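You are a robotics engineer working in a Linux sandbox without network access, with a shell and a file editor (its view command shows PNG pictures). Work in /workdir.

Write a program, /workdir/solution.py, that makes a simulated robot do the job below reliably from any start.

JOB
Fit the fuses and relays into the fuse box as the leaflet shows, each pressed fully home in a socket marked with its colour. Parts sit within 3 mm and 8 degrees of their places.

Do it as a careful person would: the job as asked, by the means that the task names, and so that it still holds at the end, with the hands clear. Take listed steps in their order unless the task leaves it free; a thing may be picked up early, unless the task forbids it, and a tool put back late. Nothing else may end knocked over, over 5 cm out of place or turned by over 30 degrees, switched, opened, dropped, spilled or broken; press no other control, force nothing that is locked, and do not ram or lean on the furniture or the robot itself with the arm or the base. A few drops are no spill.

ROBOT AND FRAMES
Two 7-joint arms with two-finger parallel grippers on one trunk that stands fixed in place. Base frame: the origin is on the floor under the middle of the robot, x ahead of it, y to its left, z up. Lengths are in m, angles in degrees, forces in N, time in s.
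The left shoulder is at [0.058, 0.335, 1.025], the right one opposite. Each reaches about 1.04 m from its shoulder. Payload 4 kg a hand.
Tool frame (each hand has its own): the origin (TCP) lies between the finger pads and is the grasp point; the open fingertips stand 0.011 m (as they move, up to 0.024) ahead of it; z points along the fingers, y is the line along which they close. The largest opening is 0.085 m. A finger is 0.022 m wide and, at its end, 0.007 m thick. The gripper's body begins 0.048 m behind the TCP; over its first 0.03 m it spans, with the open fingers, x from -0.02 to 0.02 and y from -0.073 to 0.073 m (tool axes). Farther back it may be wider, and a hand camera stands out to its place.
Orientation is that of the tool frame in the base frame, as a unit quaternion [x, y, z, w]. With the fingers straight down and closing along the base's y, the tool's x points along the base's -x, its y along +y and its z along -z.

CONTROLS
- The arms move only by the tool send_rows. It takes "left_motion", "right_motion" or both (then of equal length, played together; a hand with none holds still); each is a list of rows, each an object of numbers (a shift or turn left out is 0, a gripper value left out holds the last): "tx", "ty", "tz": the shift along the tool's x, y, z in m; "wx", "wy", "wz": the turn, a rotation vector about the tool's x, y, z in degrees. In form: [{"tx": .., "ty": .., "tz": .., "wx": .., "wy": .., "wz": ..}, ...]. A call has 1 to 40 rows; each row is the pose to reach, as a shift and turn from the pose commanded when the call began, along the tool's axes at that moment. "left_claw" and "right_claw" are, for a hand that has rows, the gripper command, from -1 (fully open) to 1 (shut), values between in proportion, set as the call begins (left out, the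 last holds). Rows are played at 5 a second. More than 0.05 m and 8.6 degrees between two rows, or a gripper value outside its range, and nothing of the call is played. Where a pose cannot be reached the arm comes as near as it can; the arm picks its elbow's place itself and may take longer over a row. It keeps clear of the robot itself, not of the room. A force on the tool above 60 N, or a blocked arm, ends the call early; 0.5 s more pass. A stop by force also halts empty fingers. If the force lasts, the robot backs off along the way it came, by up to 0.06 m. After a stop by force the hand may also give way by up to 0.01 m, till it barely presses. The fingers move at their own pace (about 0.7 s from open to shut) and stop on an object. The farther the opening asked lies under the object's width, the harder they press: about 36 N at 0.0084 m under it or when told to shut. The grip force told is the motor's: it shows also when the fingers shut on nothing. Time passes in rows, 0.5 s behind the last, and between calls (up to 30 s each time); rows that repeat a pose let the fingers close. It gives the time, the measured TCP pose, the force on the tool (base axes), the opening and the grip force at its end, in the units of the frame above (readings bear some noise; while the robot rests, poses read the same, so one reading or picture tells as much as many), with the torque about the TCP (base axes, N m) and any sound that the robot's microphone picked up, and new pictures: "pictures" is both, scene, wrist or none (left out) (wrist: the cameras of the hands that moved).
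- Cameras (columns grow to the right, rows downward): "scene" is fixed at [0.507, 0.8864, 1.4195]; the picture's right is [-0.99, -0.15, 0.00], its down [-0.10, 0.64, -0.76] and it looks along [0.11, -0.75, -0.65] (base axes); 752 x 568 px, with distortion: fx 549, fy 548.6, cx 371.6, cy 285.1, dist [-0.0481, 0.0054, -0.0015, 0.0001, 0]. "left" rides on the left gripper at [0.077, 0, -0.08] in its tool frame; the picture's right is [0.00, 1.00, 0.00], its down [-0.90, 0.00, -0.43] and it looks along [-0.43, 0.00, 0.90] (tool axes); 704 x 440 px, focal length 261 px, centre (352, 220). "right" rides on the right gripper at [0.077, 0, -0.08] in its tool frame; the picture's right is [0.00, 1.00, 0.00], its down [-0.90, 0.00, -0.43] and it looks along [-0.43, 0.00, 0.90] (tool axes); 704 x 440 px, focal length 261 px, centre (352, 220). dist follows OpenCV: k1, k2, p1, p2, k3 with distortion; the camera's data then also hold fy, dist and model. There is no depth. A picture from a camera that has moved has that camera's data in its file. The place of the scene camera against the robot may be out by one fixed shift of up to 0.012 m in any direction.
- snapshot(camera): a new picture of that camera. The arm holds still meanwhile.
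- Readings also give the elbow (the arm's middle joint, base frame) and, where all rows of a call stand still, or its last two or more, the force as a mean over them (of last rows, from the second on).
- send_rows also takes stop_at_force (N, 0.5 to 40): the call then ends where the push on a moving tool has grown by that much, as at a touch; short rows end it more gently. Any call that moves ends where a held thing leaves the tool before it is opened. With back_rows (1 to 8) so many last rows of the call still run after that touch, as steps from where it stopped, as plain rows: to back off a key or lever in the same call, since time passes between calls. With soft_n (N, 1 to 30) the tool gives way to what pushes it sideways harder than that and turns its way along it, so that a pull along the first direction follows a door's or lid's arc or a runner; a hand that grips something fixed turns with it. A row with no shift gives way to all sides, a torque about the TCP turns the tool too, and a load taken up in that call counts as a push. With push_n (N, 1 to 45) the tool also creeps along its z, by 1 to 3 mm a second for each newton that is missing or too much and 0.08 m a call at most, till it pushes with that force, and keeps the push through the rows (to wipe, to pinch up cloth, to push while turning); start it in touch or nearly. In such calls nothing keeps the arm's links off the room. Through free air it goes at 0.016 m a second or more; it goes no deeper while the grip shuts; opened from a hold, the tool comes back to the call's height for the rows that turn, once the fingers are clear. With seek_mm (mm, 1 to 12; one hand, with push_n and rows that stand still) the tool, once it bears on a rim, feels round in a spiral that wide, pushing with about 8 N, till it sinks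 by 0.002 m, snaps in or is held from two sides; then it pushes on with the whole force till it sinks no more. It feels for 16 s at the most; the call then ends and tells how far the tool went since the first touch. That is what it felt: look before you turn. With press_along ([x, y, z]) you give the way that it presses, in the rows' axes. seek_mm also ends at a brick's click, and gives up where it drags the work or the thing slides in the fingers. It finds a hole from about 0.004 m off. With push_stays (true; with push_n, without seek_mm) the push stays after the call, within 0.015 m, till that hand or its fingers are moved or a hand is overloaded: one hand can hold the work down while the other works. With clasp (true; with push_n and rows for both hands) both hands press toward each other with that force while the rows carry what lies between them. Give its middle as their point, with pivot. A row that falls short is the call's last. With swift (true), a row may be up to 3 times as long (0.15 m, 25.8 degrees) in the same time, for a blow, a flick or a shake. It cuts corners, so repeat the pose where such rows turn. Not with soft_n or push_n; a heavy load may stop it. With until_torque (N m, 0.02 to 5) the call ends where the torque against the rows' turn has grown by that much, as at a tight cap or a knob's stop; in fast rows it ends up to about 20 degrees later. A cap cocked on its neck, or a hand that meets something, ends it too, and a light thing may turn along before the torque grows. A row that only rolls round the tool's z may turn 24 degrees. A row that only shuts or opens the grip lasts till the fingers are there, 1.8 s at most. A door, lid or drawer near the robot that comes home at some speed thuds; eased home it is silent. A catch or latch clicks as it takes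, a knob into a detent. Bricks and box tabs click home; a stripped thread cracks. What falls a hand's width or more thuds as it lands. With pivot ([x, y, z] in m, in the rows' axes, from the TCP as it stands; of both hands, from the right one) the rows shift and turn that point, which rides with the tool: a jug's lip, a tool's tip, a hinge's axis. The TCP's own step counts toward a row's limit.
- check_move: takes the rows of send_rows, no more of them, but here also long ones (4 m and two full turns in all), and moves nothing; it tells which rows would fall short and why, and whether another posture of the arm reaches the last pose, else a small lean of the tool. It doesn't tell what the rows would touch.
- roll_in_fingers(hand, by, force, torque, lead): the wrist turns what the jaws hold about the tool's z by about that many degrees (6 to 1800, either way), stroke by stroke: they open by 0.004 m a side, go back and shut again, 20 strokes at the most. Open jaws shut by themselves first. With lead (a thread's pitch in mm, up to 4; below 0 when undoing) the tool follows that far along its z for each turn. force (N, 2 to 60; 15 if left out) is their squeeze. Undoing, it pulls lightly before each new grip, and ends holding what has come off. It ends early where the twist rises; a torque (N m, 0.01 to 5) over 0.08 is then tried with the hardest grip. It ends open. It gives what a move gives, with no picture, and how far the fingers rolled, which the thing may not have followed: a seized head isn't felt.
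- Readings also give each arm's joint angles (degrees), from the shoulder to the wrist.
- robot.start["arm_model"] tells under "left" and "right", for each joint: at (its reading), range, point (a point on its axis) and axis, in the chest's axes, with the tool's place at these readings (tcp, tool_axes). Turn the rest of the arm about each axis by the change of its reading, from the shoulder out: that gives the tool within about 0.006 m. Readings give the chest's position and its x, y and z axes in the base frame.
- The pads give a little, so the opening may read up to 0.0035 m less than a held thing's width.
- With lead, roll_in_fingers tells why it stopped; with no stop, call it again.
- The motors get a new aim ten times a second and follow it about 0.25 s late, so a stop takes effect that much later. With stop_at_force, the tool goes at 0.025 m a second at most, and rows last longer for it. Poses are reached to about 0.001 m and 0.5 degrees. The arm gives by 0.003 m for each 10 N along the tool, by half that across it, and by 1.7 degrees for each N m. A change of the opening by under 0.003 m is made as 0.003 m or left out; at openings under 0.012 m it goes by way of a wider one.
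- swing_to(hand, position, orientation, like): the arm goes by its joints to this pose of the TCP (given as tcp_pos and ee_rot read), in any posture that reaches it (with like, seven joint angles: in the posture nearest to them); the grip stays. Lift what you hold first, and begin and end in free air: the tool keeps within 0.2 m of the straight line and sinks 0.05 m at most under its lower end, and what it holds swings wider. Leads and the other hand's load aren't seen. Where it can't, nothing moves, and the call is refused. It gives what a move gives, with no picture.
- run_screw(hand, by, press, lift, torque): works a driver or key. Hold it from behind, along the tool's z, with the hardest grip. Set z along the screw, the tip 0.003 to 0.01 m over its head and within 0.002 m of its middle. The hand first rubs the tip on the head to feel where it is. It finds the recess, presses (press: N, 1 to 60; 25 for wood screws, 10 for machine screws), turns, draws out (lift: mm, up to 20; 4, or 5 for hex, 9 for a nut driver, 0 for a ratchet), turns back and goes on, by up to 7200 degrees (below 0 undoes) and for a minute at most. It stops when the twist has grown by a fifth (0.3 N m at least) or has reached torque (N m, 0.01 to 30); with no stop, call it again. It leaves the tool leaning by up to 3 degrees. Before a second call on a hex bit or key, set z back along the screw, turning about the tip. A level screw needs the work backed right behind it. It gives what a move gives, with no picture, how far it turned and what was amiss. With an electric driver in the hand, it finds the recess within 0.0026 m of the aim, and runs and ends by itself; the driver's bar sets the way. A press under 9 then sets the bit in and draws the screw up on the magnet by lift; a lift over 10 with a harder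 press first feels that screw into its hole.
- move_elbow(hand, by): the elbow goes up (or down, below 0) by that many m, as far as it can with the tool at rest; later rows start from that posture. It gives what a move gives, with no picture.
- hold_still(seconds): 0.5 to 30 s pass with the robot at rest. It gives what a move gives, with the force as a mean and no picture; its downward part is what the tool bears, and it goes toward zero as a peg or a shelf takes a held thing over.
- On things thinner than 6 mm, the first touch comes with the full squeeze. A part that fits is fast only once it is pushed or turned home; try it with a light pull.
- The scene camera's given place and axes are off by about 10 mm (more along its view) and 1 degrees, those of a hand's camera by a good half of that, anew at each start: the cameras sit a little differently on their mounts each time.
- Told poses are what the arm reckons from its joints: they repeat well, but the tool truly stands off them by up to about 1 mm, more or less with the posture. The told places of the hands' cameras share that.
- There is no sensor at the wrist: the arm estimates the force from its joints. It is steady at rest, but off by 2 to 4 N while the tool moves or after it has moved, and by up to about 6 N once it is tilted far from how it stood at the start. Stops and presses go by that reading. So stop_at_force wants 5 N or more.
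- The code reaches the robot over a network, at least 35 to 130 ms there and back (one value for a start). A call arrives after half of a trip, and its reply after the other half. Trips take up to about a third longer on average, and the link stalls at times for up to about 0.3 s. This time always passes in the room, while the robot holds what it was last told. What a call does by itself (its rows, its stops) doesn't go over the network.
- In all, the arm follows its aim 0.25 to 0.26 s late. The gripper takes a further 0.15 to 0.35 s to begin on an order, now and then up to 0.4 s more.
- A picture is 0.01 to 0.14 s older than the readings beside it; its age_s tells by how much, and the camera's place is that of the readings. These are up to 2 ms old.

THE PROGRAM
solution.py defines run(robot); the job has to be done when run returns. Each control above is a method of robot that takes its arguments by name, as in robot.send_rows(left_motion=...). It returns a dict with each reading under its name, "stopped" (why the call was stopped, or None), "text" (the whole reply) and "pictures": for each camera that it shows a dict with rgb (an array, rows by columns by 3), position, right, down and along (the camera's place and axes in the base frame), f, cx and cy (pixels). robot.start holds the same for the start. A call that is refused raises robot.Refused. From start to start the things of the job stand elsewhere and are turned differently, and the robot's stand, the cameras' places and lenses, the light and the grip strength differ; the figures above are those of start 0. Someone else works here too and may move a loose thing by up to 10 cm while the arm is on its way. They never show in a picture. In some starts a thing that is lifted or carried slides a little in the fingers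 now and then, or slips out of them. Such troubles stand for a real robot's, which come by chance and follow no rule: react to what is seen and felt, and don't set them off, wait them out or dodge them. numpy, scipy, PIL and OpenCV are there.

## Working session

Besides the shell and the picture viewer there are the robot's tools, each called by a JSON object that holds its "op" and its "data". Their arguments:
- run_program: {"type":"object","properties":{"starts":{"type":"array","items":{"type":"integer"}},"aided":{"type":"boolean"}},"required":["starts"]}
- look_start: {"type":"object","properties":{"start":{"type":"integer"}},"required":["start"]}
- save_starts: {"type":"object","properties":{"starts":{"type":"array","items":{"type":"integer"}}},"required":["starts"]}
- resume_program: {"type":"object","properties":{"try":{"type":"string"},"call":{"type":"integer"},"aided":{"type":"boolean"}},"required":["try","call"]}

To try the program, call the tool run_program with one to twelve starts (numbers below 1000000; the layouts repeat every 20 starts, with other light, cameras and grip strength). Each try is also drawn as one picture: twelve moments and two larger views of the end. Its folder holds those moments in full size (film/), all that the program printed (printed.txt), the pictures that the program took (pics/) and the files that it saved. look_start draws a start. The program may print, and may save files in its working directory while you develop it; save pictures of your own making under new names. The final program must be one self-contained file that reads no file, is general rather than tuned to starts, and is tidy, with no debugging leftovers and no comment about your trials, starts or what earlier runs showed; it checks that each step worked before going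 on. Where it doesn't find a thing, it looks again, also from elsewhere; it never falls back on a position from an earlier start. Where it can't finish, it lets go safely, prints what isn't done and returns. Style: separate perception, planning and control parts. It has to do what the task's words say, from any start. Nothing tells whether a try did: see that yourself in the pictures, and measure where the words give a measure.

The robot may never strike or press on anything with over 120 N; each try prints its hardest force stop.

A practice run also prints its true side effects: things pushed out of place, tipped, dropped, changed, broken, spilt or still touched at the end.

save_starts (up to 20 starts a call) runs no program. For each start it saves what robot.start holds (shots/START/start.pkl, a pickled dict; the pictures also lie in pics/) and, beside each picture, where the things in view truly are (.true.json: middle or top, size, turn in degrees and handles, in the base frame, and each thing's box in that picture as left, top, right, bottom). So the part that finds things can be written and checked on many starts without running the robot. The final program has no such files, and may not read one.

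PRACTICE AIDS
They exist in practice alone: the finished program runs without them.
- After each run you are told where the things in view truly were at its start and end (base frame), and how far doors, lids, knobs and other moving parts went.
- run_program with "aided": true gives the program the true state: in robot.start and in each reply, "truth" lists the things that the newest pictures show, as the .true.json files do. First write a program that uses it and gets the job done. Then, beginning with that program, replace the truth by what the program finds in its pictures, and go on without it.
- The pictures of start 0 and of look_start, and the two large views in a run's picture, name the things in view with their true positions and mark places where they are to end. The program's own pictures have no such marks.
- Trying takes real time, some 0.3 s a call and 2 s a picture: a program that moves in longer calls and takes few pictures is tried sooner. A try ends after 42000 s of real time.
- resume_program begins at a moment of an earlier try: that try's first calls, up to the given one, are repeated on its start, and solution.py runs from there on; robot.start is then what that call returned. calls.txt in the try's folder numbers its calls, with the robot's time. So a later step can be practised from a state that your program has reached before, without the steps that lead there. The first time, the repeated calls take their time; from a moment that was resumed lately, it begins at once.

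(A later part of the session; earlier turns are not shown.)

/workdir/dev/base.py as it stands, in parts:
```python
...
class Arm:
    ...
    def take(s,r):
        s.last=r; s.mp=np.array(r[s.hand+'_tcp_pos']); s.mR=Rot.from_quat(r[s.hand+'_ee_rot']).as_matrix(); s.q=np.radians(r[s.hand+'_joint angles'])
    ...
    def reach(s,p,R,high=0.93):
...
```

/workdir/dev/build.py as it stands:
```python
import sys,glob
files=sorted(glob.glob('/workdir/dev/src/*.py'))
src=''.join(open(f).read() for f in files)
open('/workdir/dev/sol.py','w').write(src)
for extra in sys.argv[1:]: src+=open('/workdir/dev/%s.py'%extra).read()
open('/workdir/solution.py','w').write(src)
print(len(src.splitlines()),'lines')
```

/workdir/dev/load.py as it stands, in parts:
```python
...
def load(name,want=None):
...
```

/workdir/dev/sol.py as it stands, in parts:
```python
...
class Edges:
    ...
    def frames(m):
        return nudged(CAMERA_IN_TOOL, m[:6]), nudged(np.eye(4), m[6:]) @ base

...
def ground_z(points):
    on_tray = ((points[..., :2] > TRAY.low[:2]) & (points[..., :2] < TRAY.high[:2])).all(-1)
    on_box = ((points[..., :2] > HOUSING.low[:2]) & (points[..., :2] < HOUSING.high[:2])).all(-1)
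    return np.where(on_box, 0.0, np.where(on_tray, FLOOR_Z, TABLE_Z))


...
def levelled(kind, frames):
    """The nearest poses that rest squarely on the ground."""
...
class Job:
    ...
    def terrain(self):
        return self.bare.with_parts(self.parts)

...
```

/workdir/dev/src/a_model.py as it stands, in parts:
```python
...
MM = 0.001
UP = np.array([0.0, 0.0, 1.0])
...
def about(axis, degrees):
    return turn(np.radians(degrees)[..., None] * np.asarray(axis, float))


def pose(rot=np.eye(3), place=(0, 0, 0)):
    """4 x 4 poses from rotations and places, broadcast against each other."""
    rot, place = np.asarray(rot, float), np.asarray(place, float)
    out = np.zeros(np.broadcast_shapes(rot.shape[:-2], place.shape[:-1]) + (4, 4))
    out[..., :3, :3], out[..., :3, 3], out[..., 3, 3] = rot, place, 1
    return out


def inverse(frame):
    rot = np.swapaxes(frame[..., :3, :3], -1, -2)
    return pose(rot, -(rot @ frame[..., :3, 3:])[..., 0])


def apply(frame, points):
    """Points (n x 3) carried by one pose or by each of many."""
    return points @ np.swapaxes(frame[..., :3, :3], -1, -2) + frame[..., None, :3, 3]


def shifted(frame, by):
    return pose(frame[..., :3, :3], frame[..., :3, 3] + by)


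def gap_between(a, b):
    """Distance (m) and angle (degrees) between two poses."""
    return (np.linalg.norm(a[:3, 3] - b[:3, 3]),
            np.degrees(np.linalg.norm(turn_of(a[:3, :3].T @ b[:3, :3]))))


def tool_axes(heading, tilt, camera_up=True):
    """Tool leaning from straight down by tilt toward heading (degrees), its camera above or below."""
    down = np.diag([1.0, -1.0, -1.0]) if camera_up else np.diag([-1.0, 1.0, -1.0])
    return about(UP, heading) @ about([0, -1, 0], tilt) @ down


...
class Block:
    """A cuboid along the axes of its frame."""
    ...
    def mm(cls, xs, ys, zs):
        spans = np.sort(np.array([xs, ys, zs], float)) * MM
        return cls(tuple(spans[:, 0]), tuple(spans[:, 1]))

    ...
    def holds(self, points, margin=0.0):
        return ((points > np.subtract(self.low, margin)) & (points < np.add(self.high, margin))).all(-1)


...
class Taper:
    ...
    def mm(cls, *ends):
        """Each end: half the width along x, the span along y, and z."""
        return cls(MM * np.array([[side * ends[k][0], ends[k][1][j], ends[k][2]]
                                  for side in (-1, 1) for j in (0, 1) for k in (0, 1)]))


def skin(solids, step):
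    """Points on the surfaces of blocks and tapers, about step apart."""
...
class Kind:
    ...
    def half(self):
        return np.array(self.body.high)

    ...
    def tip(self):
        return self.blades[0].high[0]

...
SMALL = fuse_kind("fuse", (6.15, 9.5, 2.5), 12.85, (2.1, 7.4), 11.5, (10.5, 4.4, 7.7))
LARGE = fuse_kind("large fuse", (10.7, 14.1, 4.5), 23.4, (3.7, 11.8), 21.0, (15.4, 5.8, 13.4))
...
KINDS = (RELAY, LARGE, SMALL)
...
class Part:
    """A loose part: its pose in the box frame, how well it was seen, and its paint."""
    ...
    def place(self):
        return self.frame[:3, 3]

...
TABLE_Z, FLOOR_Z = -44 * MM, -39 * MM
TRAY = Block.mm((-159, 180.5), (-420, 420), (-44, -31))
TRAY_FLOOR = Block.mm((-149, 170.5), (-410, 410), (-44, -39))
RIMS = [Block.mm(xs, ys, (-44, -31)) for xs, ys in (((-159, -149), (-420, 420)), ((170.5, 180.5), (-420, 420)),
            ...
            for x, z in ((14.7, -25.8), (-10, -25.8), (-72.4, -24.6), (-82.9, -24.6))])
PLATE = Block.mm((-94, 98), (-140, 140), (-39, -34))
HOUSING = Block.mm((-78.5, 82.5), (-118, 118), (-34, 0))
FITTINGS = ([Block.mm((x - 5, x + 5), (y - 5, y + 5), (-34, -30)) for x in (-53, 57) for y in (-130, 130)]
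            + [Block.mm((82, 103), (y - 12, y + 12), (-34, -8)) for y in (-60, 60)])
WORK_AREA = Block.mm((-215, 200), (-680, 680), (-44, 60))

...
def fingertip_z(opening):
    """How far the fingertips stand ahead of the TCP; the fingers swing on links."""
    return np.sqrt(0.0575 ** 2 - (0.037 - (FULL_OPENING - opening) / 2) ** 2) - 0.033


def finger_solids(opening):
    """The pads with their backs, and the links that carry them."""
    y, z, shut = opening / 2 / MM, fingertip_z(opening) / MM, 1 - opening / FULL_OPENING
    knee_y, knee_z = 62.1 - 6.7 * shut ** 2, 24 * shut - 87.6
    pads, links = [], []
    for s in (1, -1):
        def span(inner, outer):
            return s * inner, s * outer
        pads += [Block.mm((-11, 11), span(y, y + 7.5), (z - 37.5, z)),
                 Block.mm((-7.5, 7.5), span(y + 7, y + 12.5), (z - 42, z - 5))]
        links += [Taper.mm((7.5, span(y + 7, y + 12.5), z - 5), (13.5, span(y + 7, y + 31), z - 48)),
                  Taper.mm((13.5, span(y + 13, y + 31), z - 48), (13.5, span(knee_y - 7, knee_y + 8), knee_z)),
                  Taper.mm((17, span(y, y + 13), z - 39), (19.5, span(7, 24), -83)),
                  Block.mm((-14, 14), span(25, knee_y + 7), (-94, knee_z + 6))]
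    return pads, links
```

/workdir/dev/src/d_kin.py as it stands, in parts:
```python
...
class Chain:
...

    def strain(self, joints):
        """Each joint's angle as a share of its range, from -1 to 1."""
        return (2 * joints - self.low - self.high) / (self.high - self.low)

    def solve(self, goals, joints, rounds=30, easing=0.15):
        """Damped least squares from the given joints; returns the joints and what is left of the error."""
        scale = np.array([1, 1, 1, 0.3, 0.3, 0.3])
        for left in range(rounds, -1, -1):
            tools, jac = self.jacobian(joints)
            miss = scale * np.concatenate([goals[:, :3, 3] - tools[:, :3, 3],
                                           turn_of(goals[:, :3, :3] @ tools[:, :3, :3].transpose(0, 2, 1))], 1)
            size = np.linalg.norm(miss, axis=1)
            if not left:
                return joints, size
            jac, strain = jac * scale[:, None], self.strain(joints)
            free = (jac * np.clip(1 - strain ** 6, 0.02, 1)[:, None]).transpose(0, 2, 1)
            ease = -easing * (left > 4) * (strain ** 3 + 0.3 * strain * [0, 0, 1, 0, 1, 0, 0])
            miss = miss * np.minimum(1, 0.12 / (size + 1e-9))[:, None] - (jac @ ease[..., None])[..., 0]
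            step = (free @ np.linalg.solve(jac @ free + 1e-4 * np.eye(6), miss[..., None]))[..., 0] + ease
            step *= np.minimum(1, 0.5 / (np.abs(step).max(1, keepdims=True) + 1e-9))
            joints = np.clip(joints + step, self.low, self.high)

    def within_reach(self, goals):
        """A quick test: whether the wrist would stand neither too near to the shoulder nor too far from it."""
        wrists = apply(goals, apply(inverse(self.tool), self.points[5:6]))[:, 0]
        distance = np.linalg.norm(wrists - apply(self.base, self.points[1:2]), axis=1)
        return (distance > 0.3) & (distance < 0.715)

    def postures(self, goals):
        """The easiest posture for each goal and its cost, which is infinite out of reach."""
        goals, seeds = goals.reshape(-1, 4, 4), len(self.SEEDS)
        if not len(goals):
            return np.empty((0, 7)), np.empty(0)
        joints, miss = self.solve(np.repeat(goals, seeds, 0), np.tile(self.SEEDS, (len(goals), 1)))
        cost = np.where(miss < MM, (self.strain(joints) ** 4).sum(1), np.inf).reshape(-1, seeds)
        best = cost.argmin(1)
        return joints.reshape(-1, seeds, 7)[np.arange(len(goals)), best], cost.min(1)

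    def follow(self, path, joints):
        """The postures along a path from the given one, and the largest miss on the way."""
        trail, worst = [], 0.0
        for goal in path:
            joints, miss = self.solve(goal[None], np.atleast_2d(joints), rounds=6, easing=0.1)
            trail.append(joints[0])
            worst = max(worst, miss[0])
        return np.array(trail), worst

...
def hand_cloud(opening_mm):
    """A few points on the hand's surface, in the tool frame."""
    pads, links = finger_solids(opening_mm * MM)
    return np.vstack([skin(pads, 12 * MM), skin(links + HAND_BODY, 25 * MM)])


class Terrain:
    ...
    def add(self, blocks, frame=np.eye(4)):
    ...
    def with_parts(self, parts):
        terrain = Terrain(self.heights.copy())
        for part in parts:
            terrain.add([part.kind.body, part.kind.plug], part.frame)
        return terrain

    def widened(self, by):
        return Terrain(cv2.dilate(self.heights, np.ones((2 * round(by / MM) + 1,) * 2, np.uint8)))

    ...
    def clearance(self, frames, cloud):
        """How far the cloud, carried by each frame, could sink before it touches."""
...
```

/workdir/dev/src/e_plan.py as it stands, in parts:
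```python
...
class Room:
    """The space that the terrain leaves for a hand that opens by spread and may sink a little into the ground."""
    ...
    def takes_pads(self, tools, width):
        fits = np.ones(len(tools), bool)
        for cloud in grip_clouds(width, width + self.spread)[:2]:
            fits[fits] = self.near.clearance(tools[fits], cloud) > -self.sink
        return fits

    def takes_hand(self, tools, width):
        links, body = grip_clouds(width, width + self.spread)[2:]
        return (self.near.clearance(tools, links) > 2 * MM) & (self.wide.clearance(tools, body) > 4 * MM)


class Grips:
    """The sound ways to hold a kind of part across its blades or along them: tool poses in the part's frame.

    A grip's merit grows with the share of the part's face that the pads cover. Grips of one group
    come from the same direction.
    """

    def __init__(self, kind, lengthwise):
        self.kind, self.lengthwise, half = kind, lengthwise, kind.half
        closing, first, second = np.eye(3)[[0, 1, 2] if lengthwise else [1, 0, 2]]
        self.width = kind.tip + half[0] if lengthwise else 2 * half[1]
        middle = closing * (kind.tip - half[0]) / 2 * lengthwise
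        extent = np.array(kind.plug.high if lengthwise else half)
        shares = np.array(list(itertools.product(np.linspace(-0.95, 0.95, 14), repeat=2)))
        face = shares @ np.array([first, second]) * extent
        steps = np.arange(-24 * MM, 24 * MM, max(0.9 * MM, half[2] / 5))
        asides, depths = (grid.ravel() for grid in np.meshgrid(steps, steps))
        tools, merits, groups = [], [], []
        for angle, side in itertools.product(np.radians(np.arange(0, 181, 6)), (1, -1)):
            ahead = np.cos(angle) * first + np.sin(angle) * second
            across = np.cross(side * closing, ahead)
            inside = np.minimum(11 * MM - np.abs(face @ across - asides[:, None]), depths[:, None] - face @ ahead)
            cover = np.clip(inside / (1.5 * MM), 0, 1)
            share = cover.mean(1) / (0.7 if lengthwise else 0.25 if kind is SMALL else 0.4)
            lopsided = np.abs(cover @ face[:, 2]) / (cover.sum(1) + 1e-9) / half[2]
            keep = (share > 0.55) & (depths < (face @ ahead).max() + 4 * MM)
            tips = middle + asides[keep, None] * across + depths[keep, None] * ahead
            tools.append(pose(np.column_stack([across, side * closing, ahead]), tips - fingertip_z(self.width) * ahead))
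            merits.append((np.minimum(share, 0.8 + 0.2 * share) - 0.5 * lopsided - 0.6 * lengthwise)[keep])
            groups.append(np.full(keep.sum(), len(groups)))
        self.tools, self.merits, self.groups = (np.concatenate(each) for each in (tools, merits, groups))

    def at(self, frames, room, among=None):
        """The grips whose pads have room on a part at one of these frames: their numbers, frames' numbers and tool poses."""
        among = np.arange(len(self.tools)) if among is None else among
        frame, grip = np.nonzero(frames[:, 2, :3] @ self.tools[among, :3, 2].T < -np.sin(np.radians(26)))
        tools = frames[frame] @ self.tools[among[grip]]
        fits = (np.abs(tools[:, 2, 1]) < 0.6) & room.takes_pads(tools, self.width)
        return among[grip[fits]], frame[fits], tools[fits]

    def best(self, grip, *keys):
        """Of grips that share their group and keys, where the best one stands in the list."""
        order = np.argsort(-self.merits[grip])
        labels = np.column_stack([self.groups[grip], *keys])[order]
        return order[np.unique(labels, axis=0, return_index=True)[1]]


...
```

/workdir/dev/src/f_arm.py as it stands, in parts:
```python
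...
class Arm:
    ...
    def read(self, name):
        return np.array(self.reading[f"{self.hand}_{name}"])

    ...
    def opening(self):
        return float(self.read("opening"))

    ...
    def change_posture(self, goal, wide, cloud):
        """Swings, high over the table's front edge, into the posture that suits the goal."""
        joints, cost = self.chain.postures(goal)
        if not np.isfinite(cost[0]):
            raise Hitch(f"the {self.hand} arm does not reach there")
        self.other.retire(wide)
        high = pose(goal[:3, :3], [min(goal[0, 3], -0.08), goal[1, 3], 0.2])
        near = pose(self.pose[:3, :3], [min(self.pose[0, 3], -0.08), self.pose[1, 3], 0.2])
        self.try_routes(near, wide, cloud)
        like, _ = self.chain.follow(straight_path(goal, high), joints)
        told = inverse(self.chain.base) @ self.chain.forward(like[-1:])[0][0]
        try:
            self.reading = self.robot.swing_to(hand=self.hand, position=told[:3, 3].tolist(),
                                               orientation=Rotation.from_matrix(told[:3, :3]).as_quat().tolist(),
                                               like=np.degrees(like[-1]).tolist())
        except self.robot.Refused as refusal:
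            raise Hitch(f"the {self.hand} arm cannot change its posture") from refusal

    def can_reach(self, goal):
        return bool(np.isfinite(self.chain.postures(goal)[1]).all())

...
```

```bash
cd /workdir
python3 - <<'E'
p='/workdir/dev/src/a_model.py'; s=open(p).read()
a=s.index('TRAY = Block'); b=s.index('RAILS = ')
s=s[:a]+'''TRAY = Block.mm((-159, 180.5), (-419, 419), (-44, -39))
RIMS = [Block.mm(xs, ys, (-44, -31)) for xs, ys in (((-159, -155.6), (-419, 419)), ((177, 180.5), (-419, 419)),
                                                    ((-159, 180.5), (415.8, 419)), ((-159, 180.5), (-419, -415.8)))]
'''+s[b:]
s=s.replace('(-140, 140), (-39, -34))','(-140, 140), (-39, -31))').replace('Block.mm((-78.5, 82.5), (-118, 118), (-34, 0))','Block.mm((-80, 84), (-121.5, 121.5), (-34, 0))').replace('(y - 5, y + 5), (-34, -30))','(y - 5, y + 5), (-34, -28))')
s=s.replace('''span(y, y + 7.5), (z - 37.5, z))''','''span(y, y + 7), (z - 37.5, z))''')
s=s.replace('''Taper.mm((7.5, span(y + 7, y + 12.5), z - 5), (13.5, span(y + 7, y + 31), z - 48)),''','''Taper.mm((13.5, span(y + 7, y + 14), z - 37), (13.5, span(y + 7, y + 31), z - 46)),''')
s=s.replace('''Taper.mm((13.5, span(y + 13, y + 31), z - 48),''','''Taper.mm((13.5, span(y + 13, y + 31), z - 46),''')
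open(p,'w').write(s)
p='/workdir/dev/src/d_kin.py'; s=open(p).read()
s=s.replace('TRAY_FLOOR','TRAY')
open(p,'w').write(s)
p='/workdir/dev/src/e_plan.py'; s=open(p).read()
s=s[:s.index('class Grips')]+'''class Grips:
    """The sound ways to hold a kind of part, as tool poses in the part's frame.

    With skew 0 the pads lie on the part's sides, as they must to push it home. With another skew
    they close at that angle and pinch whatever sticks out farthest. The merit grows with the share
    that they cover. The overhang is how far they stand out beyond the face on which the part would
    be laid. Grips of one group come from the same direction.
    """

    def __init__(self, kind, skew):
        self.kind, self.skew, thickness = kind, skew, kind.half[2]
        first, closing, second = about(UP, skew).T
        surface = skin([kind.body, *kind.blades], thickness / 3.5)
        along = surface @ closing
        faces = surface[along > along.max() - 0.5 * MM], surface[along < along.min() + 0.5 * MM]
        self.width, middle = np.ptp(along), closing * (along.max() + along.min()) / 2
        enough = 0.75 if skew else 0.25 if kind is SMALL else 0.4
        steps = np.arange(-24 * MM, 24 * MM, max(0.9 * MM, thickness / 5))
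        asides, depths = (grid.ravel() for grid in np.meshgrid(steps, steps))
        rows = []
        for angle, side in itertools.product(np.radians(range(30, 151, 12) if skew else range(0, 181, 6)), (1, -1)):
            ahead = np.cos(angle) * first + np.sin(angle) * second
            across = np.cross(side * closing, ahead)
            covers = [np.clip(np.minimum(11 * MM - np.abs(face @ across - asides[:, None]),
                                         depths[:, None] - face @ ahead) / (1.5 * MM), 0, 1) for face in faces]
            share = np.minimum(covers[0].mean(1), covers[1].mean(1)) / enough
            lopsided = np.abs(covers[0] @ faces[0][:, 2]) / (covers[0].sum(1) + 1e-9) / thickness
            off_centre = np.abs(asides - np.mean([face.mean(0) for face in faces], 0) @ across) * bool(skew)
            keep = (share > 0.55) & (depths < (surface @ ahead).max() + 4 * MM)
            tips = middle + asides[keep, None] * across + depths[keep, None] * ahead
            tools = pose(np.column_stack([across, side * closing, ahead]), tips - fingertip_z(self.width) * ahead)
            merits = np.minimum(share, 0.8 + 0.2 * share) - 0.5 * lopsided - 30 * off_centre
            rows.append((tools, merits[keep], tips[:, 2] + 11 * MM * abs(across[2]) - thickness, [len(rows)] * len(tips)))
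        self.tools, self.merits, self.overhangs, self.groups = (np.concatenate(each) for each in zip(*rows))
        self.for_pushing = self.tools[:, 0, 2] > np.cos(np.radians(50))
        self.for_laying = (self.tools[:, 2, 2] > 0.48) & (self.overhangs < 2.5 * MM)

    def at(self, frames, room, among):
        """Of the grips among, those whose pads have room on a part at one of the frames, with that frame and the tool pose."""
        among = np.flatnonzero(among)
        frame, grip = np.nonzero(frames[:, 2, :3] @ self.tools[among, :3, 2].T < -np.sin(np.radians(26)))
        tools = frames[frame] @ self.tools[among[grip]]
        fits = np.flatnonzero(np.abs(tools[:, 2, 1]) < 0.6)
        fits = fits[room.takes_pads(tools[fits], self.width)]
        return among[grip[fits]], frame[fits], tools[fits]

    def best_at(self, frames, room, among):
        """For each frame and direction the best grip for which the whole hand has room, and its tool pose."""
        grip, frame, tools = self.at(frames, room, among)
        order = np.argsort(-self.merits[grip])
        best = order[np.unique(self.groups[grip][order] * len(frames) + frame[order], return_index=True)[1]]
        best = best[room.takes_hand(tools[best], self.width)]
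        return grip[best], tools[best]


@lru_cache(maxsize=None)
def grips_of(kind, skew=0):
    return Grips(kind, skew)


@dataclass
class Plan:
    """Where the tool takes hold of a part and where it lets go. The fingers come with the given opening."""
    arm: "Arm"
    part: Part
    pick: np.ndarray
    put: np.ndarray
    grip: np.ndarray
    width: float
    opening: float
    merit: float


RELEASE = 5 * MM
STROKE = 25 * MM


def lean(tools):
    """How far tools point away from straight down, in degrees."""
    return np.degrees(np.arccos(np.clip(-tools[..., 2, 2], -1, 1)))


def ranked(plans):
    return sorted((plan for plan in plans if np.isfinite(plan.merit)), key=lambda plan: -plan.merit)


def seatings(socket, terrain, among):
    """The best of the grips among with which a part can be pushed home in the socket, and their tool poses."""
    grips = grips_of(socket.kind)
    room = Room(terrain, 2 * MM, RELEASE, -0.4 * MM)
    return grips.best_at(socket.seat @ socket.kind.symmetries, room, among & grips.for_pushing)


def plan_fits(part, socket, terrain, arms):
    """The ways to take the part from where it lies straight into the socket, the best first."""
    grips, room, plans = grips_of(part.kind), Room(terrain, 2 * MM, 8 * MM, 0.6 * MM), []
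    for frame in part.frame @ part.kind.symmetries:
        free = grips.at(frame[None], room, grips.for_pushing)[0]
        grip, puts = seatings(socket, terrain, np.isin(np.arange(len(grips.tools)), free))
        fits = room.takes_hand(frame @ grips.tools[grip], grips.width)
        grip, picks, puts = grip[fits], frame @ grips.tools[grip[fits]], puts[fits]
        for arm in arms:
            strain = arm.chain.strains(picks) + arm.chain.strains(puts)
            merits = grips.merits[grip] - 0.3 * strain - 0.008 * np.abs(lean(puts) - 30)
            plans += [Plan(arm, part, *poses, grips.width, grips.width + room.spread, merit)
                      for *poses, merit in zip(picks, puts, grips.tools[grip], merits)]
    return ranked(plans)


def free_spots(kind, terrain):
    """Poses of a part lying flat on open, level ground."""
    places = np.array(list(itertools.product(np.arange(-0.125, 0.15, 0.015), np.arange(-0.5, 0.501, 0.02), [0.0])))
    places[:, 2] = ground_z(places)
    around = terrain.widened(kind.half[1] + 0.018).under(places)
    places = places[(around < places[:, 2] + MM) & (places[:, 2] < 0)] + kind.half[2] * UP
    return pose(about(UP, np.arange(0, 360, 30.0)) @ about([1, 0, 0], 180), places[:, None]).reshape(-1, 4, 4)


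def handy_spots(part, socket, terrain, arms):
    """Free spots with their merits: high where an arm could take the part on to its socket."""
    grips, spots = grips_of(part.kind), free_spots(part.kind, terrain)
    merits = -2 - 3 * np.linalg.norm(spots[:, :2, 3] - [-0.05, 0.2 * np.sign(socket.place[1] + 0.02)], axis=1)
    grip, puts = seatings(socket, terrain, grips.for_laying & (grips.overhangs < 0.5 * MM) & (grips.tools[:, 2, 0] < 0))
    coarse, cloud = terrain.widened(0.014), hand_cloud(round(grips.width / MM) + 8)
    for arm in arms:
        strain = arm.chain.strains(puts) + 0.02 * np.abs(lean(puts) - 32)
        if np.isfinite(strain).any():
            picks = spots @ grips.tools[grip[strain.argmin()]]
            some = np.flatnonzero(arm.chain.within_reach(picks))
            some = some[coarse.clearance(picks[some], cloud[cloud[:, 2] < -0.01]) > 6 * MM]
            some = some[::len(some) // 250 + 1]
            merits[some] = np.maximum(merits[some], -0.5 * (strain.min() + arm.chain.strains(picks[some])))
    off_tray, behind_box = spots[:, 2, 3] - part.kind.half[2] < FLOOR_Z - MM, BEHIND_BOX.holds(spots[:, :3, 3])
    return spots, merits - 0.5 * off_tray - 9 * behind_box - 1.5 * np.linalg.norm(spots[:, :3, 3] - part.place, axis=1)


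def best_laying(arm, tools, merits, width, room):
    """Of the tool poses at the spots, the best for which there is room and reach, with its merit."""
    some = np.flatnonzero(arm.chain.within_reach(tools))
    some = some[np.argsort(-merits[some])[:40]]
    some = some[room.takes_pads(tools[some], width)]
    some = some[room.takes_hand(tools[some], width)][:12]
    worth = merits[some] - 0.3 * arm.chain.strains(tools[some])
    return (tools[some[worth.argmax()]], worth.max()) if len(some) else (None, -np.inf)


def plan_moves(part, socket, terrain, arms):
    """The ways to lay the part down again where it is easier to take, the best first."""
    spots, spot_merits = handy_spots(part, socket, terrain, arms)
    spot_room = Room(terrain, 4 * MM, 8 * MM, 0.0)
    roomy, tight = Room(terrain, 2 * MM, 8 * MM, 0.6 * MM), Room(terrain, 1 * MM, 4 * MM, 0.6 * MM)
    for room, skews in itertools.product((roomy, tight), ([0], range(15, 180, 15))):
        takes = []
        for grips in (grips_of(part.kind, skew) for skew in skews):
            grip, picks = grips.best_at(part.frame @ part.kind.symmetries, room, grips.for_laying)
            for arm in arms:
                merits = grips.merits[grip] - 0.3 * arm.chain.strains(picks) - 0.003 * lean(picks)
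                takes += [(merit, arm, grips, i, pick) for merit, i, pick in zip(merits, grip, picks) if np.isfinite(merit)]
        takes, plans = sorted(takes, key=lambda take: -take[0]), []
        for merit, arm, grips, i, pick in takes[::len(takes) // 20 + 1]:
            tools = shifted(spots @ grips.tools[i], (max(grips.overhangs[i], 0) + 0.4 * MM) * UP)
            put, worth = best_laying(arm, tools, spot_merits, grips.width, spot_room)
            plans.append(Plan(arm, part, pick, put, grips.tools[i], grips.width, grips.width + room.spread, merit + worth))
        if ranked(plans):
            return ranked(plans)
    return []


def plan_drags(part, terrain, arms):
    """The ways to draw a part into the open with the slanted end of the shut fingers laid over its far edge."""
    body = apply(part.frame, skin([part.kind.body], MM))
    top, foot = body[body[:, 2] > body[:, 2].max() - MM], part.place + 0.8 * (body - part.place)
    slant, overlap, shares = 25.0, 2 * MM, np.linspace(0, 1, 6)
    rings = (about(UP, np.arange(0, 360, 15.0))[:, :, 0] * np.linspace(1.3, 2.5, 4)[:, None, None]).reshape(-1, 3)
    rooms, plans = [Room(terrain, margin, 0.0, 0.0) for margin in (0.0, MM, 2 * MM)], []
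    for heading, offset in itertools.product(range(0, 360, 15), np.linspace(-0.8, 0.8, 7) * part.kind.half[1]):
        way, aside, _ = about(UP, heading).T
        under = top[np.abs((top - part.place) @ aside - offset) < 6 * MM] - part.place
        path = shares[:, None] * STROKE * way
        if not len(under) or terrain.clearance(pose(place=path[1:]), foot).min() < -MM:
            continue
        edge = part.place + ((under @ way).min() - overlap) * way + offset * aside
        edge[2] = top[:, 2].max() - overlap * np.tan(np.radians(slant))
        axes = tool_axes(heading, slant)
        tools = pose(axes, edge - axes @ [-11 * MM, 0, fingertip_z(0)] + path)
        leeway = sum(room.takes_pads(tools[:3], 0.0).all() for room in rooms)
        if leeway and rooms[0].takes_hand(tools, 0.0).all():
            around = part.place + path[-1] + rings * part.kind.half[1]
            merit = 3 * np.mean(terrain.under(around) < body[:, 2].min() + MM) + 0.3 * leeway - 30 * abs(offset)
            plans.append((merit, tools[0], tools[-1]))
    plans = sorted(plans, key=lambda plan: -plan[0])[:30]
    return ranked(Plan(arm, part, pick, put, inverse(part.frame) @ pick, 0.0, 0.0, merit - 0.3 * strain)
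                  for arm in arms
                  for (merit, pick, put), strain in zip(plans, arm.chain.strains(np.array([plan[1] for plan in plans]))))
'''
open(p,'w').write(s)
p='/workdir/dev/src/d_kin.py'; s=open(p).read()
s=s.replace('''        goals, seeds = goals.reshape(-1, 4, 4), len(self.SEEDS)
        if not len(goals):
            return np.empty((0, 7)), np.empty(0)
''','''        seeds = len(self.SEEDS)
''')
s=s.replace('''    def follow(self, path, joints):''','''    def strains(self, goals):
        """How hard each goal is on the arm; infinite out of reach."""
        goals = goals.reshape(-1, 4, 4)
        costs, near = np.full(len(goals), np.inf), self.within_reach(goals)
        if near.any():
            costs[near] = self.postures(goals[near])[1]
        return costs

    def follow(self, path, joints):''')
s=s.replace('''        return (distance > 0.3) & (distance < 0.715)''','''        return (distance > 0.25) & (distance < 0.725)''')
s=s.replace('def strain(self','def bend(self').replace('self.strain(joints)','self.bend(joints)').replace('jac, strain = jac','jac, bend = jac').replace('1 - strain ** 6','1 - bend ** 6').replace('(strain ** 3 + 0.3 * strain *','(bend ** 3 + 0.3 * bend *')
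open(p,'w').write(s)
p='/workdir/dev/src/f_arm.py'; s=open(p).read()
s=s.replace('self.chain.postures(goal)\n','self.chain.postures(goal[None])\n').replace('np.isfinite(self.chain.postures(goal)[1]).all()','np.isfinite(self.chain.strains(goal)).all()')
open(p,'w').write(s)
p='/workdir/dev/src/a_model.py'; s=open(p).read()
s=s.replace('WORK_AREA = ','BEHIND_BOX = Block.mm((84, 200), (-165, 165), (-44, 60))\nWORK_AREA = ')
open(p,'w').write(s)
E
python3 dev/build.py debug
cat > dev/pl.py <<'E'
import sys; sys.path.insert(0,'/workdir/dev')
from load import *
KN={k.name:k for k in KINDS}
def setup(s):
    c=pickle.load(open(f'/workdir/dev/cache/{s}.pkl','rb')); job,_=load(c['name'],want=[])
    job.parts=[Part(KN[k],f,q,p,col) for k,f,q,p,col in c['parts']]
    for p in job.parts:
        q=levelled(p.kind,p.frame[None])[0]; d,a=gap_between(q,p.frame)
        if d<0.0025 and a<6: p.frame=q
    return job
def desc(t): return 'h%4.0f t%2.0f %s'%(np.degrees(np.arctan2(t[1,2],t[0,2])),lean(t),'up' if t[2,0]>0 else 'dn')
if __name__=='__main__':
  for s in map(int,sys.argv[1:]):
    job=setup(s); out=[]; t0=time.time()
    socks=sorted(job.sockets,key=lambda k:(k.step,-k.place[1] if k.kind is LARGE else k.place[1]))
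    T=lambda p: job.bare.with_parts([q for q in job.parts if q is not p])
    def move(c,k):
        plans=ranked([x for p in c for x in plan_moves(p,k,T(p),job.arms)[:1]]); tag='move'
        if not plans: plans=ranked([x for p in c for x in plan_drags(p,T(p),job.arms)[:1]]); tag='DRAG'
        if not plans: out.append(f'STUCK {k} {[p.place*1e3 for p in c]}'); return False
        x=plans[0]; out.append(f'  {tag} {x.arm.hand[0].upper()} {x.merit:.2f} w{x.width*1e3:.1f}+{(x.opening-x.width)*1e3:.0f} {x.part.place*1e3}[{desc(x.pick)}>{desc(x.put)}]'); x.part.frame=levelled(k.kind,(x.put@inverse(x.grip))[None])[0]; out[-1]+=str(x.part.place*1e3)
        return True
    for p in job.parts:
        if BEHIND_BOX.holds(p.place): move([p],[k for k in socks if k.kind is p.kind and k.colour==p.colour][0])
    for k in socks:
        c=[p for p in job.parts if p.kind is k.kind and p.colour==k.colour]
        if not c: out.append('MISSING'); continue
        for hop in range(4):
            plans=ranked([x for p in c for x in plan_fits(p,k,T(p),job.arms)[:1]])
            if plans:
                x=plans[0]; out.append(f'{k.kind.name[0]}{x.arm.hand[0].upper()} {x.merit:.2f} [{desc(x.pick)}>{desc(x.put)}]'+(' HOPS %d'%hop if hop>1 else '')); job.parts.remove(x.part); break
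            if not move(c,k): job.parts.remove(c[0]); break
        else: out.append('LOOP')
        k.filled=True; job.bare.add([k.part_block])
    print('start',s,'time %.0f'%(time.time()-t0)); print('\n'.join(out))
E
cat > dev/plall.sh <<'E'
cd /workdir
(OMP_NUM_THREADS=1 python3 dev/pl.py 0 1 2 3 4 5 6 7 8 9 > /tmp/a.txt 2>&1 & OMP_NUM_THREADS=1 python3 dev/pl.py 10 11 12 13 14 15 16 17 18 19 > /tmp/b.txt 2>&1; wait); cat /tmp/a.txt /tmp/b.txt > /tmp/c.txt; grep -E "start|STUCK|LOOP|MISSING|DRAG|HOPS|Error|line" /tmp/c.txt; echo moves $(grep -c move /tmp/c.txt) tight $(grep -c "+4 " /tmp/c.txt) pinch $(grep move /tmp/c.txt | grep -cvE "w19.0|w28.2|w27.8"); grep -E "^[rlf][LR]" /tmp/c.txt | sed -E 's/ -?[0-9.]+ \[.*>/ /' | sort | uniq -c
E
bash dev/plall.sh
```

```text
1522 lines
start 0 time 21
start 1 time 14
start 2 time 24
  DRAG L 3.72 w0.0+0 [121.5  68.2 -36.5][h -60 t25 up>h -60 t25 up][134.   46.5 -36.5]
  DRAG L 3.56 w0.0+0 [134.   46.5 -36.5][h -60 t25 up>h -60 t25 up][146.5  24.9 -36.5]
STUCK green fuse (step 5) [array([146.5,  24.9, -36.5])]
start 3 time 11
MISSING
start 4 time 20
start 5 time 20
start 6 time 18
STUCK tan fuse (step 5) [array([-154.9, -410.6,  -35.1])]
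start 7 time 22
  DRAG L 3.74 w0.0+0 [126.   58.1 -36.5][h -45 t25 up>h -45 t25 up][143.7  40.4 -36.5]
STUCK blue fuse (step 5) [array([143.7,  40.4, -36.5])]
start 8 time 20
start 9 time 19
start 10 time 16
start 11 time 19
start 12 time 17
MISSING
start 13 time 14
start 14 time 16
  DRAG L 3.06 w0.0+0 [-143.6  404.3  -36.5][h   0 t25 up>h   0 t25 up][-118.6  404.3  -36.5]
fL 0.69 [h -60 t60 up>h -90 t30 dn] HOPS 2
start 15 time 13
start 16 time 15
  DRAG R 3.78 w0.0+0 [-138.8 -381.8  -34.5][h  45 t25 up>h  45 t25 up][-121.1 -364.1  -34.5]
start 17 time 15
start 18 time 16
start 19 time 19
moves 229 tight 5 pinch 55
    152 fL h -90 t30 dn]
      1 fL h -90 t30 dn] HOPS 2
      8 fL h -90 t36 dn]
      3 fL h -90 t42 dn]
      1 fL h -90 t42 up]
      3 fL h -90 t48 dn]
      5 fL h -90 t48 up]
     22 fR h  90 t30 dn]
      5 lL h -90 t30 dn]
      2 lL h -90 t36 dn]
     58 lR h  90 t30 dn]
      2 lR h  90 t30 up]
      6 lR h  90 t36 dn]
      1 lR h  90 t36 up]
      2 lR h  90 t42 dn]
      1 lR h  90 t42 up]
      2 lR h  90 t48 dn]
      1 lR h  90 t48 up]
     11 rL h   0 t30 dn]
     13 rL h   0 t36 dn]
      1 rL h   0 t36 up]
      1 rL h   0 t42 dn]
      1 rL h   0 t42 up]
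      1 rL h   0 t48 dn]
      2 rL h   0 t48 up]
     18 rR h   0 t30 dn]
      1 rR h   0 t30 up]
     13 rR h   0 t36 dn]
      5 rR h   0 t36 up]
      5 rR h   0 t42 dn]
      5 rR h   0 t42 up]
      1 rR h   0 t48 dn]
      2 rR h   0 t48 up]
```

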